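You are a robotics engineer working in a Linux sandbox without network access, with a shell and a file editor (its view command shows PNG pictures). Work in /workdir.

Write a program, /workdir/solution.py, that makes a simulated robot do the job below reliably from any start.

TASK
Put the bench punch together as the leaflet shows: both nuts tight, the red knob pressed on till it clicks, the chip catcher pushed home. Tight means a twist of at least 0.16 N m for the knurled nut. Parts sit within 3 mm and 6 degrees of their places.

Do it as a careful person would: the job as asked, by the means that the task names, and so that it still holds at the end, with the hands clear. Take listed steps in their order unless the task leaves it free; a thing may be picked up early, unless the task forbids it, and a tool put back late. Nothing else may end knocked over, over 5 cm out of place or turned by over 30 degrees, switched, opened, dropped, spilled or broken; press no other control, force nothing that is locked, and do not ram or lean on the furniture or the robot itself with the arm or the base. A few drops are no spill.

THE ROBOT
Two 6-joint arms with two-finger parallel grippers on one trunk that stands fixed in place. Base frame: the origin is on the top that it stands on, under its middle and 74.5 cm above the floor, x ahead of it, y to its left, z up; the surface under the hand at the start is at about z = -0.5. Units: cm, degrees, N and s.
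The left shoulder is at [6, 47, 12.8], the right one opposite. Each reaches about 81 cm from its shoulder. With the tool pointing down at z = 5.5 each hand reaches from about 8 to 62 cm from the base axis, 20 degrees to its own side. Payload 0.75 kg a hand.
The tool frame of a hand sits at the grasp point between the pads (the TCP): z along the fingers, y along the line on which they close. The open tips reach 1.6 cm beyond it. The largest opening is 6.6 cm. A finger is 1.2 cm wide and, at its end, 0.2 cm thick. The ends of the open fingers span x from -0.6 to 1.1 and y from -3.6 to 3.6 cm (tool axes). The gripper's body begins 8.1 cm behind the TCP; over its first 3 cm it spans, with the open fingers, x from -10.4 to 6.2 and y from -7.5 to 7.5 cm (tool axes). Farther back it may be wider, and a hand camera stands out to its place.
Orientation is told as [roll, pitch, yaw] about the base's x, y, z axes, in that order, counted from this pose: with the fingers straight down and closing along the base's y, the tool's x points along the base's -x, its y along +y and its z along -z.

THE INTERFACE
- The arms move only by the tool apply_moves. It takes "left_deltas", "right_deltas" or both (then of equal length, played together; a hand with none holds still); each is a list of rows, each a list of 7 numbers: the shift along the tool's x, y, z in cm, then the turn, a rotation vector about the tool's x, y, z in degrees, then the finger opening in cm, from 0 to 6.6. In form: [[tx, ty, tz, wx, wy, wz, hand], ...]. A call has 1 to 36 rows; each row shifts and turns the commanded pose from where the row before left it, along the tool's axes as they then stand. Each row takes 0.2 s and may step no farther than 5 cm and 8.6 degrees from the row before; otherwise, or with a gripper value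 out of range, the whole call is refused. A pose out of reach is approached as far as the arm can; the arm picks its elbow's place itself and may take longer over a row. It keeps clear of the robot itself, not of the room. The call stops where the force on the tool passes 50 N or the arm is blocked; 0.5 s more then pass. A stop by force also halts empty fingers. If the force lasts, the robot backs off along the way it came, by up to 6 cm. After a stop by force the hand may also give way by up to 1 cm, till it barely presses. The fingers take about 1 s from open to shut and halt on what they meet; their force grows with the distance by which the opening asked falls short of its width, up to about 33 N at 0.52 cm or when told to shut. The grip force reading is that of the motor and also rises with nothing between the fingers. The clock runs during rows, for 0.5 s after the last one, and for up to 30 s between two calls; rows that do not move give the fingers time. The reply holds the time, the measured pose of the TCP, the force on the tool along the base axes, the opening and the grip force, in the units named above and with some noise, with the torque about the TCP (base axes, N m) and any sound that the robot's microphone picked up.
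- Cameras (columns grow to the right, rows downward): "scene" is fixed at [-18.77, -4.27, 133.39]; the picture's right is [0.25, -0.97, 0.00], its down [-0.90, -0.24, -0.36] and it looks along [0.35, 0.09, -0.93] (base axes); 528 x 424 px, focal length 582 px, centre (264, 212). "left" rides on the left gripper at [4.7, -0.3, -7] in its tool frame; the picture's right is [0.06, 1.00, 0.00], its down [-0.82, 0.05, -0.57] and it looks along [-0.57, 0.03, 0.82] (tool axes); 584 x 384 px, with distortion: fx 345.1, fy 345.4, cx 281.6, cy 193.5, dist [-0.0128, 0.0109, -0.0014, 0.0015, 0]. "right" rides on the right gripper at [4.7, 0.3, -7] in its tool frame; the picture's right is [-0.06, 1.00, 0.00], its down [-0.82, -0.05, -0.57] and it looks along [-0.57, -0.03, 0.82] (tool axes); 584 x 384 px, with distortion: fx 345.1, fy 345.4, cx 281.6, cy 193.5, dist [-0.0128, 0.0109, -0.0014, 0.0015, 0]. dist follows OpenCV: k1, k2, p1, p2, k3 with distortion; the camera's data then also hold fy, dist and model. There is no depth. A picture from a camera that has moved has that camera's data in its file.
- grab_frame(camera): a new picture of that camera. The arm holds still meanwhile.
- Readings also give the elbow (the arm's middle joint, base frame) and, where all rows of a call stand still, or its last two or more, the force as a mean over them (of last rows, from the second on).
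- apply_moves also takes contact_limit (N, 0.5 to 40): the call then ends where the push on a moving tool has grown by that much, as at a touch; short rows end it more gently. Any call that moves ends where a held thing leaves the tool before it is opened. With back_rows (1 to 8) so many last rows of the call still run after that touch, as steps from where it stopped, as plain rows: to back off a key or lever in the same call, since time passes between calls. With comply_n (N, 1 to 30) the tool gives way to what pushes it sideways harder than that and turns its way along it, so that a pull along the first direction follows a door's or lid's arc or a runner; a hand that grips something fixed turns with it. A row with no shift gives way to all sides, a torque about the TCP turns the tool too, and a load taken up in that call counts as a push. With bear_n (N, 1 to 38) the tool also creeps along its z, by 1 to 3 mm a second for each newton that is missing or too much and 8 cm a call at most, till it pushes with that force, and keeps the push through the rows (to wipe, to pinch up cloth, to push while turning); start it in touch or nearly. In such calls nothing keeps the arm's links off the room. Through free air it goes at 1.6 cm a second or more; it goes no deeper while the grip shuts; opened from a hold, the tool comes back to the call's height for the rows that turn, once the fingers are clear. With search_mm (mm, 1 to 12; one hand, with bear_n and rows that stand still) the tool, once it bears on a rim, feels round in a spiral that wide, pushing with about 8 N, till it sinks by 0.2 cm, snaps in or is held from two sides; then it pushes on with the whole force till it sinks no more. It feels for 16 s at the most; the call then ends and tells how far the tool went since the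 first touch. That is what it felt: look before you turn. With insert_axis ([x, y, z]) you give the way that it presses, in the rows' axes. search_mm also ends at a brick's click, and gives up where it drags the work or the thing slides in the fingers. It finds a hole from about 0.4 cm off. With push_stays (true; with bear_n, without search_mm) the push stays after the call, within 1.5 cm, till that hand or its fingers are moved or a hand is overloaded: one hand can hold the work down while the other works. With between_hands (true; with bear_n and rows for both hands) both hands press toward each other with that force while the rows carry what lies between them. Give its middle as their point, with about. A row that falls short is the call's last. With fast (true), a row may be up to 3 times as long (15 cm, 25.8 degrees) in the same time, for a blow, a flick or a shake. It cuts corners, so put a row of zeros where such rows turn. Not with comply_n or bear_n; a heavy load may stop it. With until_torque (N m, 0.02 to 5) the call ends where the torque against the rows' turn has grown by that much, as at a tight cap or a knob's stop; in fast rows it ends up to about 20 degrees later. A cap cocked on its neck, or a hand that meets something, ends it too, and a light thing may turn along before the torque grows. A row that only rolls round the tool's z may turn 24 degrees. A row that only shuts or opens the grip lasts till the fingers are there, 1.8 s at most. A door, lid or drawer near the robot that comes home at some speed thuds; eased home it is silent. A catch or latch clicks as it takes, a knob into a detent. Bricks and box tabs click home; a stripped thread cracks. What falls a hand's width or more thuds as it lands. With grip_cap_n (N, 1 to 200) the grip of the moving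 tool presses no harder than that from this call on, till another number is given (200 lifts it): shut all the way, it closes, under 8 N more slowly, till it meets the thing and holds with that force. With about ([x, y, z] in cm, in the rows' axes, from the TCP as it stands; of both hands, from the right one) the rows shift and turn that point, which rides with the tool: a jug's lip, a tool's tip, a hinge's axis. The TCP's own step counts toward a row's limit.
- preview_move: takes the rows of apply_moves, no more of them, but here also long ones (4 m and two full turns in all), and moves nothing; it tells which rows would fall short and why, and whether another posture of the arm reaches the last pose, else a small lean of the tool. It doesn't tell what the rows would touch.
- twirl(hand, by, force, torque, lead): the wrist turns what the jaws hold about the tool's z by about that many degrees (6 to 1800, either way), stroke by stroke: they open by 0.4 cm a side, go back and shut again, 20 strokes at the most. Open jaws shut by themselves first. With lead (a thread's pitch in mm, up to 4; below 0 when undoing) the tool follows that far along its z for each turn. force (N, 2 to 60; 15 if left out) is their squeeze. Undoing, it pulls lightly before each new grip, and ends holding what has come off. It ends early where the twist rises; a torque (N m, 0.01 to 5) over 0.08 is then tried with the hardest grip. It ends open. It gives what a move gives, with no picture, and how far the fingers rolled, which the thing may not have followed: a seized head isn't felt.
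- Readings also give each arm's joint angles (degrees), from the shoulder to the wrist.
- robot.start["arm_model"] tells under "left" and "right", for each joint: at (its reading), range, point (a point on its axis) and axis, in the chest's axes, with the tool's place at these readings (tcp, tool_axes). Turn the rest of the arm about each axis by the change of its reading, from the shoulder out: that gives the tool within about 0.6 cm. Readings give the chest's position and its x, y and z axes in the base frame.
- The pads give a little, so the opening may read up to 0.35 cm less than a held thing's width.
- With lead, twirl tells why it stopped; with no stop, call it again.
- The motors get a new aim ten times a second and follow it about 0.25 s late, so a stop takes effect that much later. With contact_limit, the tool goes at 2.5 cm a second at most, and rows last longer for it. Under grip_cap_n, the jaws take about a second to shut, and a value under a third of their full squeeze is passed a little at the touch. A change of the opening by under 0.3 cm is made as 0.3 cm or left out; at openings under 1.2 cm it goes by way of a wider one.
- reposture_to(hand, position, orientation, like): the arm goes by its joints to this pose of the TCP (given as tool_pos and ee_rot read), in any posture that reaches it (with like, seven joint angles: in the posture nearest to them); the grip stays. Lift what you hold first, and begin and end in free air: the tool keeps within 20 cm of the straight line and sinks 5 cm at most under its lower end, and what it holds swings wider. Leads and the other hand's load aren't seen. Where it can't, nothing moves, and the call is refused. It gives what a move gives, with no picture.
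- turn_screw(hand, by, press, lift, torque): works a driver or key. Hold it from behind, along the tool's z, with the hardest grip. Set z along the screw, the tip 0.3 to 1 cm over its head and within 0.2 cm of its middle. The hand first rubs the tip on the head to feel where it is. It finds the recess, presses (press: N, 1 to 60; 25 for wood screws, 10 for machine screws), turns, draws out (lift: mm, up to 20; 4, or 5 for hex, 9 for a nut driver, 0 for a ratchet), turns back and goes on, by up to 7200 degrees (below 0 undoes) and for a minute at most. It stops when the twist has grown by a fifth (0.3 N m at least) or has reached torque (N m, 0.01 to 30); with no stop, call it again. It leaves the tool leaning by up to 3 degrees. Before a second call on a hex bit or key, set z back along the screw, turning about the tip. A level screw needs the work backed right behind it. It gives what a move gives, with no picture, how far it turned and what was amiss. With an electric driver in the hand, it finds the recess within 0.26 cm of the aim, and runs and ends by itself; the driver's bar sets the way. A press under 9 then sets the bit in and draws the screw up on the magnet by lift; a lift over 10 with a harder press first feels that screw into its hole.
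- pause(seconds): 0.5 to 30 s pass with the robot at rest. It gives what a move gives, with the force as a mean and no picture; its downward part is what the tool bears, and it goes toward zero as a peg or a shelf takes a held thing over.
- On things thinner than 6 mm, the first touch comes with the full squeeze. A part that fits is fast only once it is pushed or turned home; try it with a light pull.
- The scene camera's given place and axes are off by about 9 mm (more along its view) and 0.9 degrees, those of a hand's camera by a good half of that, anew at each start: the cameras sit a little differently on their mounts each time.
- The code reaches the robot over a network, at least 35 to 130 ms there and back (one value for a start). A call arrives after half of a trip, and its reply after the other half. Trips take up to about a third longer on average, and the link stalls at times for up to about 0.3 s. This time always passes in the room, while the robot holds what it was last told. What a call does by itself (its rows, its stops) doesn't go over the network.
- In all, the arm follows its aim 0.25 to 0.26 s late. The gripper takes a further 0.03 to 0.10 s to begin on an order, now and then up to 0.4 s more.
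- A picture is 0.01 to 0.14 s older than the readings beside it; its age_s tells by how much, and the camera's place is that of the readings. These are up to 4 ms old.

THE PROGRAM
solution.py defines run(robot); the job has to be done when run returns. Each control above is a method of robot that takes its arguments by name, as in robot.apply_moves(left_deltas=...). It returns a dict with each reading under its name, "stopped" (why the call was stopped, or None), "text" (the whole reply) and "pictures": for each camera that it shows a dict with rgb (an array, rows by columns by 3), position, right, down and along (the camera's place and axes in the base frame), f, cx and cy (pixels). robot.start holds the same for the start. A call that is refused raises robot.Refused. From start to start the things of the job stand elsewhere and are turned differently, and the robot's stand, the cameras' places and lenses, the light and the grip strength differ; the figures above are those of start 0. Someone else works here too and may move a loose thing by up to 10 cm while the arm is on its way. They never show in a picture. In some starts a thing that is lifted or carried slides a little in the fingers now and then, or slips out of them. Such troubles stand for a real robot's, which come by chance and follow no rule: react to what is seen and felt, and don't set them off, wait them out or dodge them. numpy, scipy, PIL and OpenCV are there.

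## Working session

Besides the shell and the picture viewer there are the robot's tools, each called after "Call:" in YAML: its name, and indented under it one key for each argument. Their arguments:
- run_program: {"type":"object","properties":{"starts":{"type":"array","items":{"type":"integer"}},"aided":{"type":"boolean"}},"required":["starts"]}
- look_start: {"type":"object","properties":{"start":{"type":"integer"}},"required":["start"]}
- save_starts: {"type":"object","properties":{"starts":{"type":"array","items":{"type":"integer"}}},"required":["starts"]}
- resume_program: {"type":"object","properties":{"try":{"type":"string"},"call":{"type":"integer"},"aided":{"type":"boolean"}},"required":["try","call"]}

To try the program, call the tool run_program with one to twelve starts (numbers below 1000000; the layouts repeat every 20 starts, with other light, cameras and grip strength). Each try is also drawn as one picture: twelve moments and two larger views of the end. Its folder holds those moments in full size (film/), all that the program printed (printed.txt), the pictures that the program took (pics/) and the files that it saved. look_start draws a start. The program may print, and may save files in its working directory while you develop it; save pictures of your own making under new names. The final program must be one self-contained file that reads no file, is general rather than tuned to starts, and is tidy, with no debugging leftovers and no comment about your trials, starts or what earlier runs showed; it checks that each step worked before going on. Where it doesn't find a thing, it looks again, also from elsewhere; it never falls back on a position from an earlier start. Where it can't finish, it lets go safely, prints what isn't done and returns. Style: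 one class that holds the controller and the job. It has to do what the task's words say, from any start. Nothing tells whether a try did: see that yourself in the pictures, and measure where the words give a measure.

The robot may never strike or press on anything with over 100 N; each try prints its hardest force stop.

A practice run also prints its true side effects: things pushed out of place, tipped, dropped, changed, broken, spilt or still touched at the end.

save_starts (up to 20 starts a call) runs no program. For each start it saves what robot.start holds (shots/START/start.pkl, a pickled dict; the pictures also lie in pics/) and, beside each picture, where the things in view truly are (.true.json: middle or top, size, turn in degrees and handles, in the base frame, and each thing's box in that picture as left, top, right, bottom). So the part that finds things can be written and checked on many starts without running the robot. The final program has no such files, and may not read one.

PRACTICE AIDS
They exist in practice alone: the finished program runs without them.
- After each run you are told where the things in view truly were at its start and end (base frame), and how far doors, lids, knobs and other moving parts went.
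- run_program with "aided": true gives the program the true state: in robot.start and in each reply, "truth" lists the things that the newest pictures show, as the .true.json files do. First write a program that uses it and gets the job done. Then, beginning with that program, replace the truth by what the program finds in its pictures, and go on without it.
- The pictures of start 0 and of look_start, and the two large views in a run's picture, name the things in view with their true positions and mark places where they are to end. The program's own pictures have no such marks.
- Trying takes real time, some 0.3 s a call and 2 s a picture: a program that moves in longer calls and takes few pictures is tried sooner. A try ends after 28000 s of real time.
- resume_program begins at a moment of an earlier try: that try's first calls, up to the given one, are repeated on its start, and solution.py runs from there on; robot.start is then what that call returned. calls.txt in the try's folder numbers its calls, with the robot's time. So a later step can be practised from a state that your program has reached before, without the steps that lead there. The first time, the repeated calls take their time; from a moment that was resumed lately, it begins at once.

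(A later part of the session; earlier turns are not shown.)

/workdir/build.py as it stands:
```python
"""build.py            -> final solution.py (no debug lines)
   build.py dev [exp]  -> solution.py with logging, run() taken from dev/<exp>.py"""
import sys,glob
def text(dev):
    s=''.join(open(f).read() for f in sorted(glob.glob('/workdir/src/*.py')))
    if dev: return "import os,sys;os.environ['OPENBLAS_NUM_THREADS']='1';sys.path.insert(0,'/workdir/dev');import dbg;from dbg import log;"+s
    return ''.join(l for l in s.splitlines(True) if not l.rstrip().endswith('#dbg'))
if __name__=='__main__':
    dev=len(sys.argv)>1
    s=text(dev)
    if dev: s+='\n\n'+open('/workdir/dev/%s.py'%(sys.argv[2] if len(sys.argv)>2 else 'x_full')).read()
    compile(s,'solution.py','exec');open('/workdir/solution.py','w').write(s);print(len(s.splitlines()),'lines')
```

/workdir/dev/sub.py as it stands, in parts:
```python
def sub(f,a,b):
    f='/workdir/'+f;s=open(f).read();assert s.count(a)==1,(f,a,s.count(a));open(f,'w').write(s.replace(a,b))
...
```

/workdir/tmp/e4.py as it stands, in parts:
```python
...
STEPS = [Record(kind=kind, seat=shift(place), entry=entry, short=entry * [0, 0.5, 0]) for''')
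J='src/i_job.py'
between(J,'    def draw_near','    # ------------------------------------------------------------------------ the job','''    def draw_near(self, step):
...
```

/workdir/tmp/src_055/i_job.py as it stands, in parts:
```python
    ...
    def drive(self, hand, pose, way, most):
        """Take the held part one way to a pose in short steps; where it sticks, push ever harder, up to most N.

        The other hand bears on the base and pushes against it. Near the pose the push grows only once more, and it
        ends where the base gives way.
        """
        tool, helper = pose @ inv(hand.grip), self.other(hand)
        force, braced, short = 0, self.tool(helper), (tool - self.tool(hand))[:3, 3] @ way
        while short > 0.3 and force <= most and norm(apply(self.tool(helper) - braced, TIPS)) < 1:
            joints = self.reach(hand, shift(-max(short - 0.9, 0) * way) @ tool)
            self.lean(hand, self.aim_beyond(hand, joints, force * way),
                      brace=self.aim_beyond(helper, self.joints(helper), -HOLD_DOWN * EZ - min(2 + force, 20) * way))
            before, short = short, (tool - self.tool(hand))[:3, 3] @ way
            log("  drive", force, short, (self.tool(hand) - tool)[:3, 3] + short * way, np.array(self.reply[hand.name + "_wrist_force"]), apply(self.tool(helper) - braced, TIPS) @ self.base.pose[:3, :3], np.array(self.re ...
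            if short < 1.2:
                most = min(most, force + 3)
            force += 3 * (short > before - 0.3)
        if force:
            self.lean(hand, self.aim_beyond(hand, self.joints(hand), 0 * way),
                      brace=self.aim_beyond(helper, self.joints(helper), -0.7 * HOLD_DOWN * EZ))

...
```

```bash
cd /workdir/dev && python3 - <<'E'
from sub import sub
sub('src/i_job.py','''        The other hand bears on the base and pushes against it. Near the pose the push grows only once more, and it
        ends where the base gives way.
''','''        The other hand bears on the base and pushes against it. Near the pose the push grows only once more, unless it
        is firm already, and it ends where the base gives way.
''')
sub('src/i_job.py','''most = min(most, force + 3)''','''most = min(most, force + 3 * (norm(self.reply[hand.name + "_wrist_force"]) < 38))''')
E
cd /workdir && python3 build.py && python3 - <<'E'
import ast,re,collections
s=open('/workdir/solution.py').read();t=ast.parse(s)
names=collections.Counter(re.findall(r'[A-Za-z_]\w*',s))
defs=[n.name for n in ast.walk(t) if isinstance(n,(ast.FunctionDef,ast.ClassDef))]+[x.id for n in t.body if isinstance(n,ast.Assign) for tg in n.targets for x in ast.walk(tg) if isinstance(x,ast.Name)]
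print('unused',[d for d in defs if names[d]<2])
for f in ast.walk(t):
    if isinstance(f,ast.FunctionDef):
        st={x.id for x in ast.walk(f) if isinstance(x,ast.Name) and isinstance(x.ctx,ast.Store)}|{a.arg for a in f.args.args}
        ld={x.id for x in ast.walk(f) if isinstance(x,ast.Name) and isinstance(x.ctx,ast.Load)}
        if st-ld-{'_','self'}: print(f.name,st-ld-{'_','self'})
print('longest',max(map(len,s.splitlines())),[w for w in ('dbg','log(','truth','open(','pickle','start ') if w in s])
E
grep -n "start " solution.py | head
```

```text
1962 lines
unused ['__init__']
overviews {'total'}
longest 125 ['start ']
817:            start = self.joints(hand)
823:            aims = list(np.linspace(start, start + rest * ~ahead, 6)[1:] + lag)
```

```bash
cd /workdir && python3 build.py && grep -c dbg solution.py; cp solution.py tmp/final_056.py; rm -rf tmp/src_056; cp -r src tmp/src_056
```

```text
1962 lines
0
```

Call:
run_program:
  starts: [160,163,166,167,168,169,171,173,174,176,178,179]
  aided: false

```text
start 160: the program ran to its end; ended at 2931 s after 1281 calls; force stops 2, the hardest at 50 N; side effects: none; picture: runs/056_start160/film.png
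truly, at the start (base frame, cm): bench punch base middle [31.2, 5.2, 5.4], turned 178.0 degrees; chip catcher middle [26.9, 46.1, 1.2], turned -37.0 degrees; guide block middle [45.5, 35.6, 2.2], turned -88.0 degrees; press bar middle [37.9, 35.2, 2.3], turned -88.0 degrees; die bush middle [22.0, -19.5, 1.1], turned -13.0 degrees; punch spring middle [41.4, -25.4, 1.5], turned -176.0 degrees; cutter pin middle [24.7, -24.1, 2.6], turned -132.0 degrees; die bush middle [35.0, -19.0, 1.2], turned 79.0 degrees; punch spring middle [43.8, -9.1, 0.7], turned 133.0 degrees; cutter pin middle [40.6, -20.7, 2.6], turned 80.0 degrees; knurled nut middle [22.7, -9.1, 0.2], turned -113.0 degrees; knurled nut middle [32.0, -11.1, 0.5], turned 61.0 degrees; palm knob middle [26.6, 29.7, 1.6], turned 29.0 degrees; punch bar board middle [35.7, 35.1, 0.4], turned -88.0 degrees; punch leaflet middle [62.3, 17.1, 12.7], turned -92.0 degrees; punch parts board middle [35.2, -20.6, 1.3], turned -92.0 degrees
truly, at the end (base frame, cm): bench punch base middle [30.8, 6.0, 5.4], turned -160.0 degrees; chip catcher middle [26.9, 46.1, 1.2], turned -37.0 degrees; guide block middle [30.8, 5.9, 5.0], turned 20.0 degrees; press bar middle [30.8, 5.9, 10.0], turned 20.0 degrees; knurled nut middle [40.4, 9.5, 10.9], turned -46.0 degrees; knurled nut middle [15.1, -5.8, 0.2], turned 63.0 degrees; palm knob middle [26.6, 29.7, 1.6], turned 29.0 degrees; punch bar board middle [35.7, 35.1, 0.4], turned -88.0 degrees; punch parts board middle [35.2, -20.6, 1.3], turned -92.0 degrees
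Stopped, as the nut would not go in. Not fitted: nut, nut, knob, catcher.

start 163: the program ran to its end; ended at 1862 s after 946 calls; force stops 0; side effects: none; picture: runs/056_start163/film.png
truly, at the start (base frame, cm): bench punch base middle [30.8, -0.8, 5.1], turned -15.0 degrees; chip catcher middle [26.0, 31.4, 0.8], turned 39.0 degrees; guide block middle [48.6, 29.2, 0.7], turned -124.0 degrees; press bar middle [36.1, 24.5, 2.0], turned -92.0 degrees; die bush middle [24.0, -35.7, 0.8], turned 128.0 degrees; punch spring middle [37.5, -20.4, 1.1], turned -145.0 degrees; cutter pin middle [41.4, -34.4, 2.3], turned 114.0 degrees; die bush middle [32.7, -23.1, 0.8], turned -25.0 degrees; punch spring middle [36.3, -29.0, 1.1], turned 148.0 degrees; cutter pin middle [23.5, -20.7, 2.3], turned 88.0 degrees; knurled nut middle [20.0, -26.2, 0.6], turned 142.0 degrees; knurled nut middle [18.0, -34.8, 0.3], turned 52.0 degrees; palm knob middle [22.6, 14.3, 1.3], turned -18.0 degrees; punch parts board middle [32.3, -28.4, 0.9], turned -91.0 degrees; punch leaflet middle [57.9, -4.5, 12.4], turned -91.0 degrees; punch bar board middle [33.9, 24.6, 0.0], turned -92.0 degrees
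truly, at the end (base frame, cm): bench punch base middle [29.9, -1.3, 5.1], turned -20.0 degrees; chip catcher middle [29.1, -3.4, 0.7], turned -20.0 degrees; guide block middle [29.9, -1.2, 4.6], turned -20.0 degrees; press bar middle [30.0, -1.3, 9.6], turned -20.0 degrees; punch spring middle [26.1, 0.2, 6.3], turned -120.0 degrees; knurled nut middle [20.3, 2.2, 10.6], turned 161.0 degrees; knurled nut middle [39.5, -4.8, 10.6], turned 141.0 degrees; palm knob middle [30.0, -1.3, 11.2], turned -7.0 degrees; punch parts board middle [32.3, -28.4, 0.9], turned -91.0 degrees; punch bar board middle [33.9, 24.6, 0.0], turned -92.0 degrees
The bench punch is together.

start 166: the program ran to its end; ended at 2116 s after 1124 calls; force stops 0; side effects: none; picture: runs/056_start166/film.png
truly, at the start (base frame, cm): bench punch base middle [33.1, -3.2, 5.6], turned -32.0 degrees; chip catcher middle [24.8, 35.5, 1.3], turned -84.0 degrees; guide block middle [45.1, 28.2, 2.3], turned 91.0 degrees; press bar middle [36.4, 22.6, 2.5], turned -91.0 degrees; die bush middle [40.9, -29.5, 1.3], turned 3.0 degrees; punch spring middle [30.5, -28.3, 1.7], turned -172.0 degrees; cutter pin middle [22.5, -23.6, 2.8], turned 139.0 degrees; die bush middle [32.1, -35.6, 1.3], turned -64.0 degrees; punch spring middle [38.2, -36.0, 1.7], turned 44.0 degrees; cutter pin middle [32.3, -22.7, 2.8], turned -150.0 degrees; knurled nut middle [27.1, -22.7, 1.2], turned -34.0 degrees; knurled nut middle [21.1, -33.9, 0.9], turned -177.0 degrees; palm knob middle [24.6, 23.0, 1.8], turned 128.0 degrees; punch bar board middle [34.2, 22.6, 0.6], turned -91.0 degrees; punch parts board middle [35.2, -29.2, 1.5], turned -91.0 degrees; punch leaflet middle [60.2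, -12.0, 12.9], turned -91.0 degrees
truly, at the end (base frame, cm): bench punch base middle [32.9, -3.4, 5.6], turned -29.0 degrees; chip catcher middle [31.8, -5.4, 1.2], turned -29.0 degrees; guide block middle [33.0, -3.4, 5.2], turned -29.0 degrees; press bar middle [32.9, -3.3, 10.2], turned -29.0 degrees; knurled nut middle [24.0, 1.6, 11.1], turned 13.0 degrees; knurled nut middle [41.8, -8.4, 11.1], turned -95.0 degrees; palm knob middle [32.9, -3.3, 11.7], turned 127.0 degrees; punch parts board middle [35.2, -29.2, 1.5], turned -91.0 degrees; punch bar board middle [34.2, 22.6, 0.6], turned -91.0 degrees
The bench punch is together.

start 167: the program ran to its end; ended at 1900 s after 887 calls; force stops 0; side effects: none; picture: runs/056_start167/film.png
truly, at the start (base frame, cm): bench punch base middle [29.4, 2.9, 5.3], turned -177.0 degrees; chip catcher middle [20.5, 38.1, 1.1], turned -122.0 degrees; guide block middle [41.4, 30.7, 2.1], turned -89.0 degrees; press bar middle [33.8, 30.6, 2.2], turned -89.0 degrees; die bush middle [23.8, -26.4, 1.0], turned 137.0 degrees; punch spring middle [21.1, -18.5, 1.4], turned -30.0 degrees; cutter pin middle [36.1, -19.6, 2.5], turned 167.0 degrees; die bush middle [34.9, -24.9, 1.0], turned 172.0 degrees; punch spring middle [36.9, -28.7, 1.4], turned 153.0 degrees; cutter pin middle [42.5, -26.5, 2.5], turned 79.0 degrees; knurled nut middle [25.3, -14.6, 0.9], turned -120.0 degrees; knurled nut middle [36.7, -14.1, 0.9], turned 77.0 degrees; palm knob middle [21.9, 20.5, 1.5], turned 65.0 degrees; punch bar board middle [31.6, 30.6, 0.3], turned -89.0 degrees; punch parts board middle [34.5, -21.7, 1.2], turned -88.0 degrees; punch leaflet middle [58.9, 9.8, 12.6], turned -85.0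 degrees
truly, at the end (base frame, cm): bench punch base middle [29.4, 3.8, 5.3], turned -170.0 degrees; chip catcher middle [29.0, 6.0, 0.9], turned -170.0 degrees; guide block middle [29.4, 3.9, 4.9], turned 10.0 degrees; press bar middle [29.4, 3.9, 9.9], turned 10.0 degrees; knurled nut middle [39.4, 5.6, 10.8], turned -103.0 degrees; knurled nut middle [19.4, 1.9, 10.8], turned 110.0 degrees; palm knob middle [29.4, 3.9, 11.4], turned 60.0 degrees; punch bar board middle [31.6, 30.6, 0.3], turned -89.0 degrees; punch parts board middle [34.5, -21.7, 1.2], turned -88.0 degrees
The bench punch is together.

start 168: the program ran to its end; ended at 1738 s after 852 calls; force stops 0; side effects: none; picture: runs/056_start168/film.png
truly, at the start (base frame, cm): bench punch base middle [22.8, -3.9, 5.3], turned 36.0 degrees; chip catcher middle [19.4, 30.6, 1.0], turned -149.0 degrees; guide block middle [39.8, 30.2, 1.8], turned -107.0 degrees; press bar middle [30.3, 23.1, 2.2], turned -97.0 degrees; die bush middle [16.0, -24.1, 1.0], turned -97.0 degrees; punch spring middle [25.7, -24.9, 1.3], turned -97.0 degrees; cutter pin middle [24.3, -21.1, 2.5], turned 31.0 degrees; die bush middle [19.8, -35.3, 1.0], turned -160.0 degrees; punch spring middle [27.6, -29.3, 1.3], turned -79.0 degrees; knurled nut middle [12.1, -20.0, 0.8], turned -46.0 degrees; knurled nut middle [8.9, -31.3, 0.8], turned 24.0 degrees; palm knob middle [17.1, 14.3, 1.5], turned 58.0 degrees; punch leaflet middle [49.5, -6.6, 12.6], turned -97.0 degrees; punch bar board middle [28.1, 23.3, 0.2], turned -97.0 degrees; punch parts board middle [21.8, -28.0, 1.1], turned -97.0 degrees
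truly, at the end (base frame, cm): bench punch base middle [22.9, -4.1, 5.3], turned 35.0 degrees; chip catcher middle [24.2, -6.0, 0.9], turned 35.0 degrees; guide block middle [22.9, -4.1, 4.8], turned 35.0 degrees; press bar middle [23.0, -4.1, 9.8], turned -145.0 degrees; die bush middle [26.1, -1.7, 2.8], turned -78.0 degrees; punch spring middle [26.1, -1.8, 6.5], turned -13.0 degrees; cutter pin middle [26.1, -1.8, 6.4], turned 160.0 degrees; knurled nut middle [14.6, -10.0, 10.8], turned -36.0 degrees; knurled nut middle [31.3, 1.7, 10.8], turned 33.0 degrees; palm knob middle [23.0, -4.1, 11.4], turned 64.0 degrees; punch parts board middle [21.8, -28.0, 1.1], turned -97.0 degrees; punch bar board middle [28.1, 23.3, 0.2], turned -97.0 degrees
The bench punch is together.

start 169: the program ran to its end; ended at 512 s after 283 calls; force stops 0; side effects: pp die1 is still touched; picture: runs/056_start169/film.png
truly, at the start (base frame, cm): bench punch base middle [33.1, -1.0, 5.0], turned -180.0 degrees; chip catcher middle [23.9, 27.3, 0.8], turned 91.0 degrees; guide block middle [42.0, 26.5, 1.8], turned -87.0 degrees; press bar middle [34.4, 26.2, 1.9], turned -87.0 degrees; punch spring middle [29.8, -16.2, -0.1], turned -179.0 degrees; cutter pin middle [29.5, -22.7, 2.2], turned -9.0 degrees; die bush middle [35.0, -19.3, 0.7], turned 87.0 degrees; punch spring middle [38.0, -26.2, 1.1], turned 137.0 degrees; cutter pin middle [40.1, -10.3, 1.4], turned 51.0 degrees; knurled nut middle [19.7, -21.1, 0.1], turned 14.0 degrees; knurled nut middle [21.6, -28.0, 0.6], turned 82.0 degrees; palm knob middle [21.4, 13.9, 1.2], turned -8.0 degrees; punch parts board middle [34.5, -26.3, 0.9], turned -87.0 degrees; punch bar board middle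 [32.2, 26.1, 0.0], turned -87.0 degrees; punch leaflet middle [59.2, -2.5, 12.3], turned -86.0 degrees
truly, at the end (base frame, cm): bench punch base middle [32.0, -2.8, 5.0], turned 165.0 degrees; chip catcher middle [23.9, 27.3, 0.8], turned 91.0 degrees; guide block middle [42.0, 26.5, 1.8], turned -87.0 degrees; press bar middle [34.4, 26.2, 1.9], turned -87.0 degrees; punch spring middle [29.8, -16.2, -0.1], turned -179.0 degrees; die bush middle [36.1, -3.6, 8.2], turned 98.0 degrees; punch spring middle [38.0, -26.2, 1.1], turned 137.0 degrees; cutter pin middle [13.3, -23.8, 1.4], turned 79.0 degrees; knurled nut middle [19.7, -21.1, 0.1], turned 14.0 degrees; palm knob middle [21.4, 13.9, 1.2], turned -8.0 degrees; punch leaflet middle [59.2, -2.5, 12.3], turned -86.0 degrees; punch parts board middle [34.5, -26.3, 0.9], turned -87.0 degrees; punch bar board middle [32.2, 26.1, 0.0], turned -87.0 degrees
Stopped, as there is no room for the hand. Not fitted: bush, bush, guide, spring, spring, pin, pin, bar, nut, nut, knob, catcher.

start 171: the program ran to its end; ended at 2046 s after 1150 calls; force stops 0; side effects: none; picture: runs/056_start171/film.png
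truly, at the start (base frame, cm): bench punch base middle [25.1, 3.7, 5.0], turned -178.0 degrees; chip catcher middle [15.3, 30.4, 0.7], turned 13.0 degrees; guide block middle [34.0, 23.5, 1.7], turned -92.0 degrees; press bar middle [26.4, 23.7, 1.9], turned -92.0 degrees; die bush middle [16.3, -20.4, 0.7], turned -171.0 degrees; punch spring middle [25.8, -24.3, 1.0], turned -133.0 degrees; cutter pin middle [34.0, -27.1, 2.2], turned 101.0 degrees; die bush middle [16.6, -35.8, 0.7], turned 3.0 degrees; cutter pin middle [33.4, -22.3, 2.2], turned 162.0 degrees; knurled nut middle [11.1, -27.3, 0.0], turned -107.0 degrees; knurled nut middle [27.2, -19.8, 0.5], turned -21.0 degrees; palm knob middle [20.0, 19.7, 1.2], turned 144.0 degrees; punch leaflet middle [51.1, -5.1, 12.3], turned -89.0 degrees; punch parts board middle [25.5, -27.9, 0.8], turned -89.0 degrees; punch bar board middle [24.2, 23.8, -0.1], turned -92.0 degrees
truly, at the end (base frame, cm): bench punch base middle [25.1, 3.7, 5.0], turned -178.0 degrees; chip catcher middle [25.0, 6.1, 0.7], turned -178.0 degrees; guide block middle [25.0, 3.7, 4.5], turned 2.0 degrees; press bar middle [25.2, 3.6, 9.6], turned 2.0 degrees; die bush middle [29.1, 4.0, 2.5], turned -156.0 degrees; punch spring middle [29.0, 3.8, 6.2], turned -75.0 degrees; cutter pin middle [21.1, 3.6, 6.2], turned 154.0 degrees; die bush middle [21.0, 3.6, 2.5], turned 71.0 degrees; punch spring middle [21.1, 3.5, 6.2], turned -99.0 degrees; cutter pin middle [29.1, 3.9, 6.2], turned -170.0 degrees; knurled nut middle [14.9, 3.3, 10.5], turned 147.0 degrees; knurled nut middle [35.3, 4.1, 10.5], turned 58.0 degrees; palm knob middle [25.2, 3.6, 11.1], turned 133.0 degrees; punch parts board middle [25.5, -27.9, 0.8], turned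 -89.0 degrees; punch bar board middle [24.2, 23.7, -0.1], turned -92.0 degrees
The bench punch is together.

start 173: the program ran to its end; ended at 1683 s after 806 calls; force stops 0; side effects: none; picture: runs/056_start173/film.png
truly, at the start (base frame, cm): bench punch base middle [27.7, -5.5, 5.8], turned 92.0 degrees; chip catcher middle [19.3, 28.8, 1.5], turned 172.0 degrees; guide block middle [37.9, 35.2, 2.1], turned -94.0 degrees; press bar middle [30.9, 24.4, 2.6], turned -81.0 degrees; die bush middle [43.7, -22.2, 1.4], turned -175.0 degrees; punch spring middle [43.4, -30.6, 1.8], turned -49.0 degrees; cutter pin middle [29.8, -33.5, 2.9], turned 151.0 degrees; die bush middle [28.2, -38.5, 1.4], turned -81.0 degrees; punch spring middle [23.3, -29.1, 1.8], turned -6.0 degrees; cutter pin middle [37.2, -22.9, 2.9], turned -47.0 degrees; knurled nut middle [28.8, -29.2, 1.3], turned -34.0 degrees; knurled nut middle [41.8, -37.5, 1.3], turned -73.0 degrees; palm knob middle [22.1, 19.0, 1.9], turned -159.0 degrees; punch parts board middle [36.5, -30.2, 1.6], turned -83.0 degrees; punch leaflet middle [59.7, -4.2, 13.0], turned -84.0 degrees; punch bar board middle [28.7, 24.0, 0.7], turned -81.0 degrees
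truly, at the end (base frame, cm): bench punch base middle [27.0, -5.7, 5.8], turned 89.0 degrees; chip catcher middle [29.4, -5.8, 1.4], turned 90.0 degrees; guide block middle [27.0, -5.6, 5.3], turned 89.0 degrees; press bar middle [27.0, -5.7, 10.3], turned -91.0 degrees; punch spring middle [27.1, -1.7, 7.0], turned 26.0 degrees; punch spring middle [27.0, -9.6, 7.0], turned 9.0 degrees; knurled nut middle [26.8, -15.9, 11.2], turned -17.0 degrees; knurled nut middle [27.2, 4.5, 11.2], turned 2.0 degrees; palm knob middle [27.0, -5.7, 11.8], turned 169.0 degrees; punch parts board middle [36.5, -30.2, 1.6], turned -83.0 degrees; punch bar board middle [28.7, 24.0, 0.7], turned -81.0 degrees
The bench punch is together.

start 174: the program ran to its end; ended at 1918 s after 929 calls; force stops 0; side effects: none; picture: runs/056_start174/film.png
truly, at the start (base frame, cm): bench punch base middle [29.5, -5.0, 5.1], turned 8.0 degrees; chip catcher middle [17.2, 32.5, 0.8], turned -79.0 degrees; guide block middle [38.6, 16.1, 1.8], turned 80.0 degrees; press bar middle [31.3, 22.2, 1.9], turned -90.0 degrees; die bush middle [20.5, -37.3, 0.7], turned -39.0 degrees; punch spring middle [31.0, -22.2, 1.1], turned -66.0 degrees; cutter pin middle [36.0, -29.6, 2.2], turned 103.0 degrees; die bush middle [34.5, -37.6, 0.7], turned -122.0 degrees; punch spring middle [30.4, -35.2, 1.1], turned 164.0 degrees; cutter pin middle [37.0, -23.1, 2.2], turned 95.0 degrees; knurled nut middle [21.3, -23.9, 0.6], turned 132.0 degrees; knurled nut middle [16.6, -31.4, 0.6], turned -112.0 degrees; punch leaflet middle [53.8, -6.0, 12.4], turned -90.0 degrees; punch bar board middle [29.1, 22.2, 0.0], turned -90.0 degrees; punch parts board middle [28.7, -30.2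, 0.9], turned -90.0 degrees
truly, at the end (base frame, cm): bench punch base middle [28.9, -4.7, 5.1], turned 5.0 degrees; chip catcher middle [29.1, -7.0, 0.7], turned 5.0 degrees; guide block middle [28.8, -4.8, 4.6], turned -175.0 degrees; press bar middle [28.9, -4.8, 9.6], turned -175.0 degrees; die bush middle [32.9, -4.3, 2.5], turned -18.0 degrees; punch spring middle [24.9, -5.1, 6.3], turned -39.0 degrees; cutter pin middle [32.8, -4.4, 6.2], turned 125.0 degrees; die bush middle [24.9, -5.1, 2.5], turned -47.0 degrees; punch spring middle [32.7, -4.5, 6.3], turned -175.0 degrees; cutter pin middle [24.8, -5.1, 6.2], turned 127.0 degrees; knurled nut middle [18.7, -5.7, 10.6], turned 132.0 degrees; knurled nut middle [39.0, -3.8, 10.6], turned -83.0 degrees; palm knob middle [28.9, -4.8, 11.1], turned 66.0 degrees; punch parts board middle [28.7, -30.2, 0.9], turned -90.0 degrees; punch bar board middle [29.1, 22.2, 0.0], turned -90.0 degrees
The bench punch is together.

start 176: the program ran to its end; ended at 1701 s after 1177 calls; force stops 0; side effects: none; picture: runs/056_start176/film.png
truly, at the start (base frame, cm): bench punch base middle [26.9, -5.8, 5.0], turned 15.0 degrees; chip catcher middle [18.2, 31.9, 0.8], turned -84.0 degrees; guide block middle [39.0, 22.4, 1.8], turned -91.0 degrees; press bar middle [31.4, 22.5, 1.9], turned -91.0 degrees; die bush middle [35.4, -23.3, 0.7], turned -49.0 degrees; punch spring middle [15.2, -29.8, 1.1], turned -43.0 degrees; cutter pin middle [23.2, -33.6, 2.2], turned 136.0 degrees; die bush middle [22.9, -22.3, 0.7], turned 95.0 degrees; punch spring middle [30.8, -23.1, 1.1], turned 146.0 degrees; cutter pin middle [33.3, -32.6, 2.2], turned 33.0 degrees; knurled nut middle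 [16.5, -25.4, 0.6], turned 40.0 degrees; knurled nut middle [17.8, -36.9, 0.6], turned -108.0 degrees; palm knob middle [21.2, 13.9, 1.2], turned -75.0 degrees; punch leaflet middle [54.9, -8.2, 12.3], turned -94.0 degrees; punch bar board middle [29.2, 22.6, 0.0], turned -91.0 degrees; punch parts board middle [28.5, -29.8, 0.9], turned -92.0 degrees
truly, at the end (base frame, cm): bench punch base middle [26.8, -5.8, 5.0], turned 15.0 degrees; chip catcher middle [27.5, -8.0, 0.6], turned 15.0 degrees; guide block middle [26.8, -5.7, 4.6], turned -165.0 degrees; press bar middle [26.9, -5.7, 9.6], turned -164.0 degrees; die bush middle [30.6, -4.8, 2.5], turned -34.0 degrees; punch spring middle [30.7, -4.6, 6.3], turned -42.0 degrees; cutter pin middle [30.6, -4.6, 6.2], turned 151.0 degrees; die bush middle [23.0, -6.8, 2.5], turned 134.0 degrees; punch spring middle [23.1, -6.8, 6.3], turned 165.0 degrees; cutter pin middle [23.0, -6.7, 6.2], turned 63.0 degrees; knurled nut middle [17.0, -8.5, 10.5], turned 55.0 degrees; knurled nut middle [36.7, -3.1, 10.5], turned -110.0 degrees; palm knob middle [26.9, -5.7, 11.1], turned -89.0 degrees; punch parts board middle [28.5, -29.8, 0.9], turned -92.0 degrees; punch bar board middle [29.2, 22.6, 0.0], turned -91.0 degrees
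The bench punch is together.

start 178: the program ran to its end; ended at 1912 s after 859 calls; force stops 0; side effects: none; picture: runs/056_start178/film.png
truly, at the start (base frame, cm): bench punch base middle [28.0, -8.3, 5.1], turned -20.0 degrees; chip catcher middle [26.6, 34.3, 0.8], turned 6.0 degrees; guide block middle [44.3, 15.9, 1.7], turned 94.0 degrees; press bar middle [36.9, 23.6, 1.9], turned -93.0 degrees; die bush middle [40.7, -19.7, 0.1], turned 176.0 degrees; punch spring middle [23.6, -36.9, 1.1], turned -43.0 degrees; cutter pin middle [27.8, -21.8, 2.2], turned 78.0 degrees; die bush middle [35.1, -21.7, 0.7], turned 172.0 degrees; punch spring middle [27.3, -37.2, 1.1], turned -97.0 degrees; cutter pin middle [30.3, -29.8, 0.5], turned 37.0 degrees; knurled nut middle [23.2, -25.6, 0.6], turned -95.0 degrees; knurled nut middle [19.2, -31.5, 0.6], turned -61.0 degrees; palm knob middle [26.0, 25.1, 1.2], turned 68.0 degrees; punch bar board middle [34.7, 23.8, 0.0], turned -93.0 degrees; punch parts board middle [31.8, -29.9, 0.9], turned -95.0 degrees; punch leaflet middle [60.0, -8.4, 12.3], turned -93.0 degrees
truly, at the end (base frame, cm): bench punch base middle [27.9, -8.5, 5.1], turned -19.0 degrees; chip catcher middle [27.1, -10.7, 0.7], turned -19.0 degrees; guide block middle [27.8, -8.4, 4.6], turned 161.0 degrees; press bar middle [27.9, -8.6, 9.6], turned 161.0 degrees; die bush middle [31.6, -9.7, 2.5], turned -176.0 degrees; punch spring middle [31.7, -9.7, 6.3], turned -19.0 degrees; cutter pin middle [24.1, -7.1, 6.2], turned 105.0 degrees; die bush middle [24.1, -7.3, 2.5], turned -162.0 degrees; punch spring middle [24.1, -7.2, 6.3], turned -55.0 degrees; cutter pin middle [31.6, -9.7, 6.2], turned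 120.0 degrees; knurled nut middle [18.2, -5.2, 10.5], turned -62.0 degrees; knurled nut middle [37.5, -11.8, 10.5], turned -60.0 degrees; palm knob middle [27.9, -8.6, 11.1], turned 52.0 degrees; punch parts board middle [31.7, -30.0, 0.9], turned -95.0 degrees; punch bar board middle [34.7, 23.8, 0.0], turned -93.0 degrees
The bench punch is together.

start 179: the program ran to its end; ended at 1769 s after 861 calls; force stops 0; side effects: none; picture: runs/056_start179/film.png
truly, at the start (base frame, cm): bench punch base middle [31.7, 3.6, 5.3], turned 154.0 degrees; chip catcher middle [28.0, 41.5, 1.0], turned 113.0 degrees; guide block middle [47.9, 41.0, 1.8], turned 72.0 degrees; press bar middle [38.4, 33.5, 2.2], turned -95.0 degrees; die bush middle [27.3, -22.3, 1.0], turned 151.0 degrees; punch spring middle [32.2, -11.7, 1.3], turned -53.0 degrees; cutter pin middle [38.6, -27.1, 2.5], turned -104.0 degrees; die bush middle [32.3, -23.2, 1.0], turned 172.0 degrees; punch spring middle [42.0, -11.4, 1.3], turned -129.0 degrees; cutter pin middle [41.9, -17.7, 2.5], turned 92.0 degrees; knurled nut middle [23.3, -9.7, 0.8], turned 41.0 degrees; knurled nut middle [19.8, -20.0, 0.8], turned -65.0 degrees; palm knob middle [25.3, 23.9, 1.5], turned 5.0 degrees; punch parts board middle [32.6, -18.4, 1.1], turned -96.0 degrees; punch bar board middle [36.2, 33.7, 0.2], turned -95.0 degrees; punch leaflet middle [60.6, 0.7, 12.6], turned -93.0 degrees
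truly, at the end (base frame, cm): bench punch base middle [28.7, 2.8, 5.3], turned 140.0 degrees; chip catcher middle [30.2, 4.6, 1.0], turned 140.0 degrees; guide block middle [28.7, 2.9, 4.8], turned -40.0 degrees; press bar middle [28.7, 2.9, 9.9], turned -40.0 degrees; die bush middle [31.7, 0.3, 2.8], turned -152.0 degrees; punch spring middle [31.7, 0.2, 6.5], turned -68.0 degrees; cutter pin middle [25.7, 5.5, 6.5], turned -67.0 degrees; die bush middle [25.6, 5.4, 2.8], turned -140.0 degrees; punch spring middle [25.7, 5.5, 6.5], turned -104.0 degrees; cutter pin middle [31.7, 0.3, 6.5], turned 125.0 degrees; knurled nut middle [36.5, -3.7, 10.8], turned -40.0 degrees; knurled nut middle [20.9, 9.4, 10.8], turned -39.0 degrees; palm knob middle [28.7, 2.9, 11.4], turned -5.0 degrees; punch bar board middle [36.2, 33.7, 0.2], turned -95.0 degrees; punch parts board middle [32.6, -18.4, 1.1], turned -96.0 degrees
The bench punch is together.
```

```bash
cd /workdir; cat dev/t_pics.py; ls runs/056_start169/pics | grep png | tail -40 | tr '\n' ' '; tail -60 runs/056_start169/calls.txt | tr '\n' ';'
```

```text
from v import *
run=sys.argv[1];ns=list(map(int,sys.argv[4:]))
show([cv2.imread(glob.glob(f'/workdir/runs/{run}/pics/{n:03d}_*.png')[0])[:,:,::-1] for n in ns],int(sys.argv[2]),float(sys.argv[3]),labels=ns,gamma=0.6)
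044_right.png 047_right.png 049_right.png 052_right.png 054_right.png 057_right.png 059_right.png 061_right.png 064_right.png 066_right.png 068_right.png 071_right.png 073_right.png 075_right.png 078_right.png 080_right.png 148_right.png 156_right.png 159_right.png 166_right.png 168_right.png 171_right.png 185_right.png 188_right.png 190_right.png 194_right.png 201_right.png 204_right.png 211_right.png 223_right.png 231_right.png 240_right.png 249_right.png 262_right.png 270_right.png 281_right.png 288_right.png 298_right.png 306_right.png 316_right.png 224 350.4 s apply_moves;225 352.2 s apply_moves;226 354.0 s apply_moves;227 355.7 s apply_moves;228 359.1 s apply_moves;229 361.0 s apply_moves;230 377.8 s apply_moves;231 378.8 s apply_moves;232 378.8 s grab_frame;233 380.6 s apply_moves;234 382.0 s apply_moves;235 383.7 s apply_moves;236 385.5 s apply_moves;237 387.2 s apply_moves;238 391.0 s apply_moves;239 393.0 s apply_moves;240 393.0 s grab_frame;241 394.8 s apply_moves;242 396.2 s apply_moves;243 397.9 s apply_moves;244 399.7 s apply_moves;245 401.5 s apply_moves;246 405.2 s apply_moves;247 422.1 s apply_moves;248 423.1 s apply_moves;249 423.2 s grab_frame;250 425.0 s apply_moves;251 426.4 s apply_moves;252 428.1 s apply_moves;253 429.9 s apply_moves;254 431.6 s apply_moves;255 435.0 s apply_moves;256 435.1 s grab_frame;257 436.7 s apply_moves;258 438.1 s apply_moves;259 439.8 s apply_moves;260 441.6 s apply_moves;261 443.4 s apply_moves;262 446.9 s apply_moves;263 463.7 s apply_moves;264 464.9 s apply_moves;265 464.9 s grab_frame;266 466.7 s apply_moves;267 468.1 s apply_moves;268 469.9 s apply_moves;269 471.6 s apply_moves;270 473.4 s apply_moves;271 477.5 s apply_moves;272 477.5 s grab_frame;273 479.4 s apply_moves;274 480.8 s apply_moves;275 482.5 s apply_moves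;276 484.3 s apply_moves;277 486.1 s apply_moves;278 489.6 s apply_moves;279 506.4 s apply_moves;280 507.5 s apply_moves;281 507.5 s grab_frame;282 509.3 s apply_moves;283 512.3 s apply_moves;
```

View /workdir/runs/056_start169/film.png

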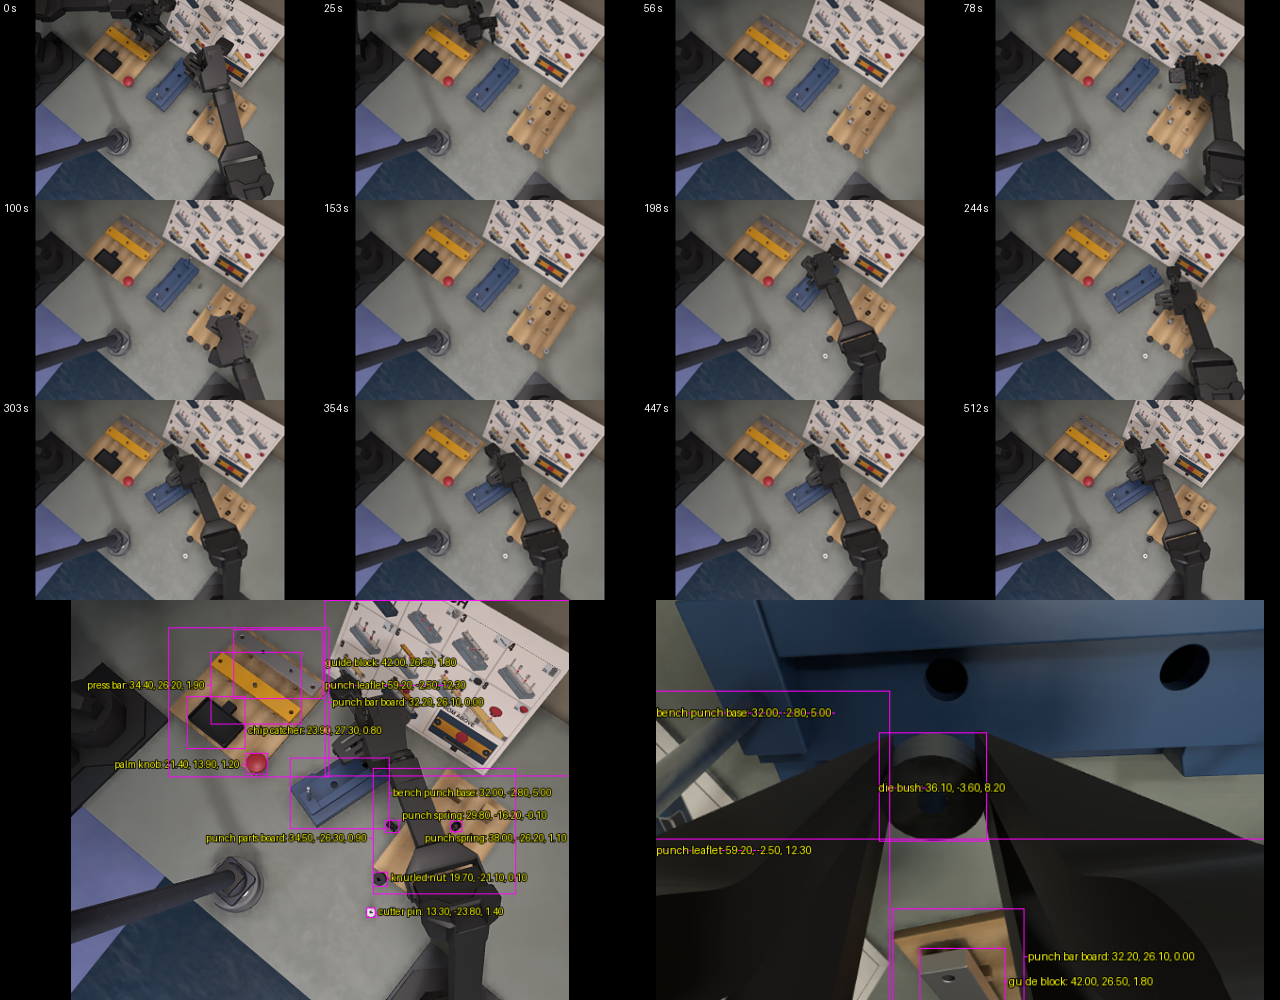

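```bash
cd /workdir/dev && python3 t_pics.py 056_start169 4 0.66 188 190 194 201 204 211 223 231 240 249 262 270 281 288 306 316
```

```text
(no output)
```

View /workdir/tmp/a.png

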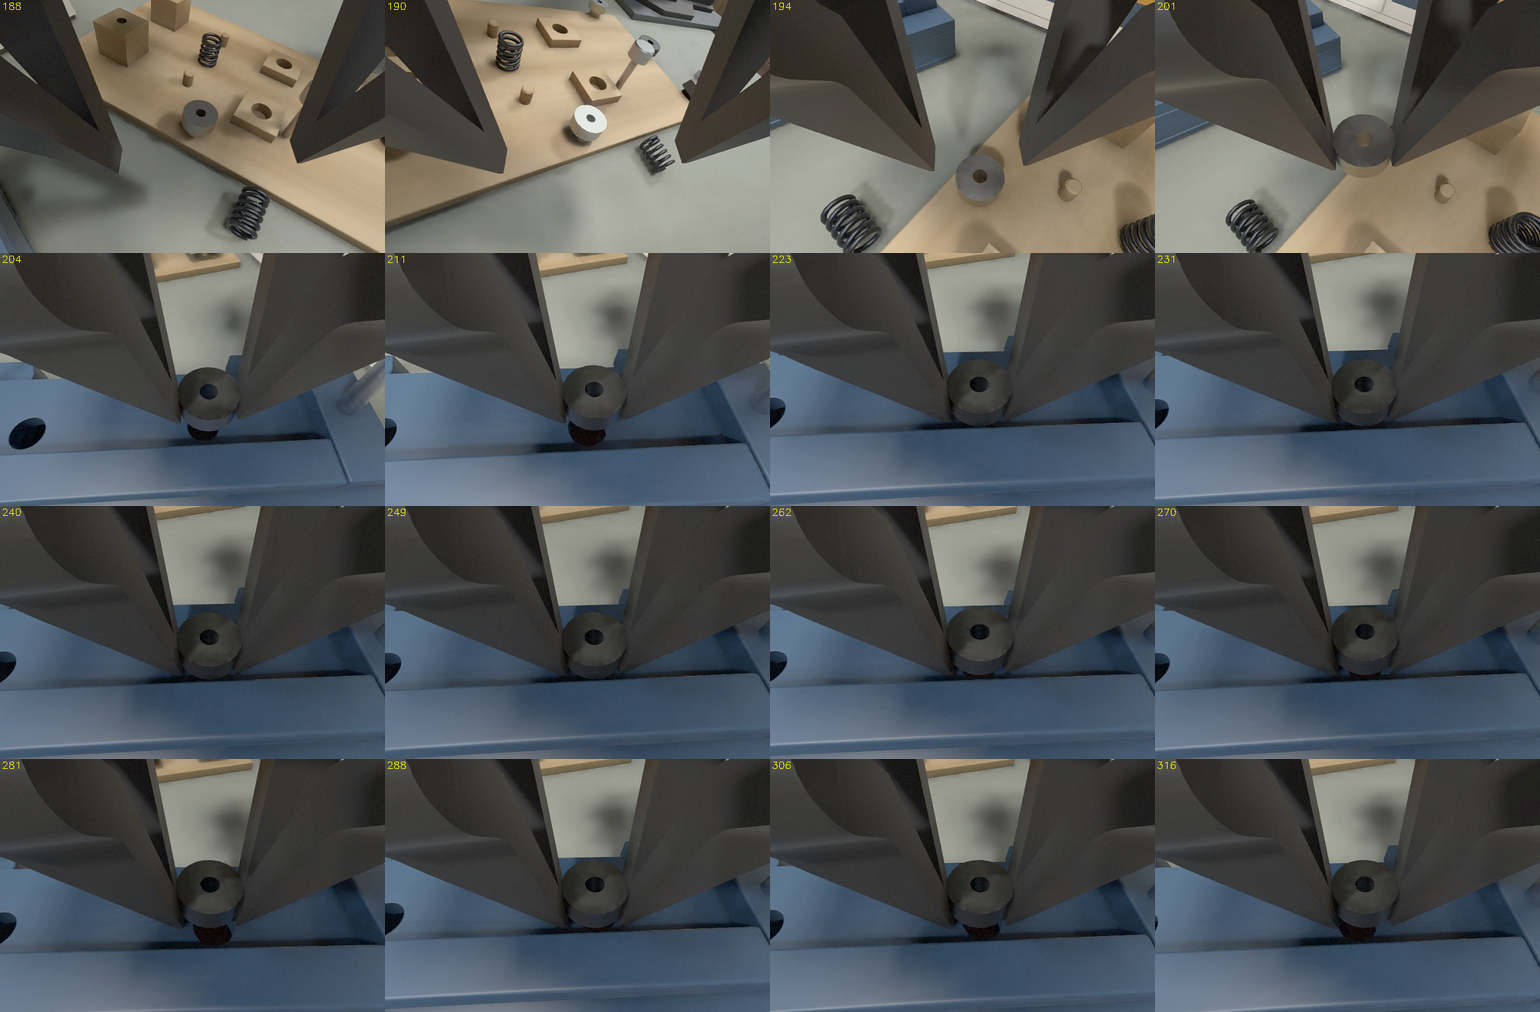

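Call:
save_starts:
  starts: [169,160]

```text
shots/169: start.pkl, pics/000_scene.true.json, pics/000_right.true.json, pics/000_left.true.json
shots/160: start.pkl, pics/000_scene.true.json, pics/000_right.true.json, pics/000_left.true.json
```

```bash
cd /workdir && cat runs/056_start169/pics/201_right.json; ls runs/056_start169; cat dev/fake.py | head -40; sed -n 165,215p runs/056_start169/calls.txt | tr '\n' ';'
```

```text
{"position": [31.08, -22.03, 13.51], "right": [-0.6389, 0.7687, 0.0306], "down": [0.6236, 0.4942, 0.6057], "along": [0.4504, 0.4061, -0.7951], "f": 345.1, "cx": 281.6, "cy": 193.5, "fy": 345.4, "dist": [-0.0128, 0.0109, -0.0014, 0.0015, 0], "model": "radial", "age_s": 0.125}calls.txt
film
film.png
pics
printed.txt
solution.py
"""kinematic stand-in robot for catching plain bugs; pictures are stale"""
from v import *
class Fake:
    Refused=ValueError
    def __init__(s,k,G):
        s.G=G;s.start=pickle.load(open(f'/workdir/shots/{k}/start.pkl','rb'));s.r=dict(s.start);s.P={h:pose(s.r,h) for h in('left','right')}
        s.M={h:np.linalg.inv(s.P[h])@camT(s.r['pictures'][h]) for h in s.P};s.t=0
    def apply_moves(s,**kw):
        for h in s.P:
            for row in kw.get(h+'_deltas',[]):
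                assert np.linalg.norm(row[:3])<=5 and np.linalg.norm(row[3:6])<=8.6 and 0<=row[6]<=6.6,row
                s.P[h]=s.P[h]@s.G['from_twist'](row[:6]);s.r[h+'_width']=row[6];s.t+=.2
            c=s.G['make_chain'](s.start,h);q=s.G['inverse'](c,s.P[h])*c.signs
            s.r[h+'_tool_pos']=s.P[h][:3,3];s.r[h+'_ee_rot']=Rot.from_matrix(s.P[h][:3,:3]@R0).as_euler('xyz',degrees=True);s.r[h+'_joint angles']=np.insert(q,2,0)
        s.t+=.5;s.r.update(time=s.t,stopped=None,text='',pictures={});return dict(s.r)
    def grab_frame(s,camera):
        p=dict(s.start['pictures'][camera]);C=s.P[camera]@s.M[camera]
        p.update(right=C[:3,0],down=C[:3,1],along=C[:3,2],position=C[:3,3],rgb=p['rgb']*0+100)
        return dict(pictures={camera:p},text='',stopped=None)
165 226.5 s apply_moves;166 226.5 s grab_frame;167 229.8 s apply_moves;168 229.8 s grab_frame;169 235.2 s apply_moves;170 243.6 s apply_moves;171 243.6 s grab_frame;172 245.0 s apply_moves;173 246.8 s apply_moves;174 248.6 s apply_moves;175 250.3 s apply_moves;176 251.5 s apply_moves;177 254.4 s apply_moves;178 254.5 s grab_frame;179 258.7 s apply_moves;180 258.7 s grab_frame;181 260.3 s apply_moves;182 262.1 s apply_moves;183 263.9 s apply_moves;184 265.6 s apply_moves;185 269.6 s apply_moves;186 271.6 s apply_moves;187 271.6 s grab_frame;188 273.4 s apply_moves;189 274.8 s apply_moves;190 276.5 s apply_moves;191 278.3 s apply_moves;192 280.1 s apply_moves;193 284.0 s apply_moves;194 286.0 s apply_moves;195 302.8 s apply_moves;196 303.9 s apply_moves;197 303.9 s grab_frame;198 305.7 s apply_moves;199 307.1 s apply_moves;200 308.9 s apply_moves;201 310.6 s apply_moves;202 312.4 s apply_moves;203 315.7 s apply_moves;204 317.5 s apply_moves;205 317.5 s grab_frame;206 319.3 s apply_moves;207 320.7 s apply_moves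;208 322.4 s apply_moves;209 324.2 s apply_moves;210 325.9 s apply_moves;211 329.5 s apply_moves;212 331.3 s apply_moves;213 331.3 s grab_frame;214 333.1 s apply_moves;215 334.5 s apply_moves;
```

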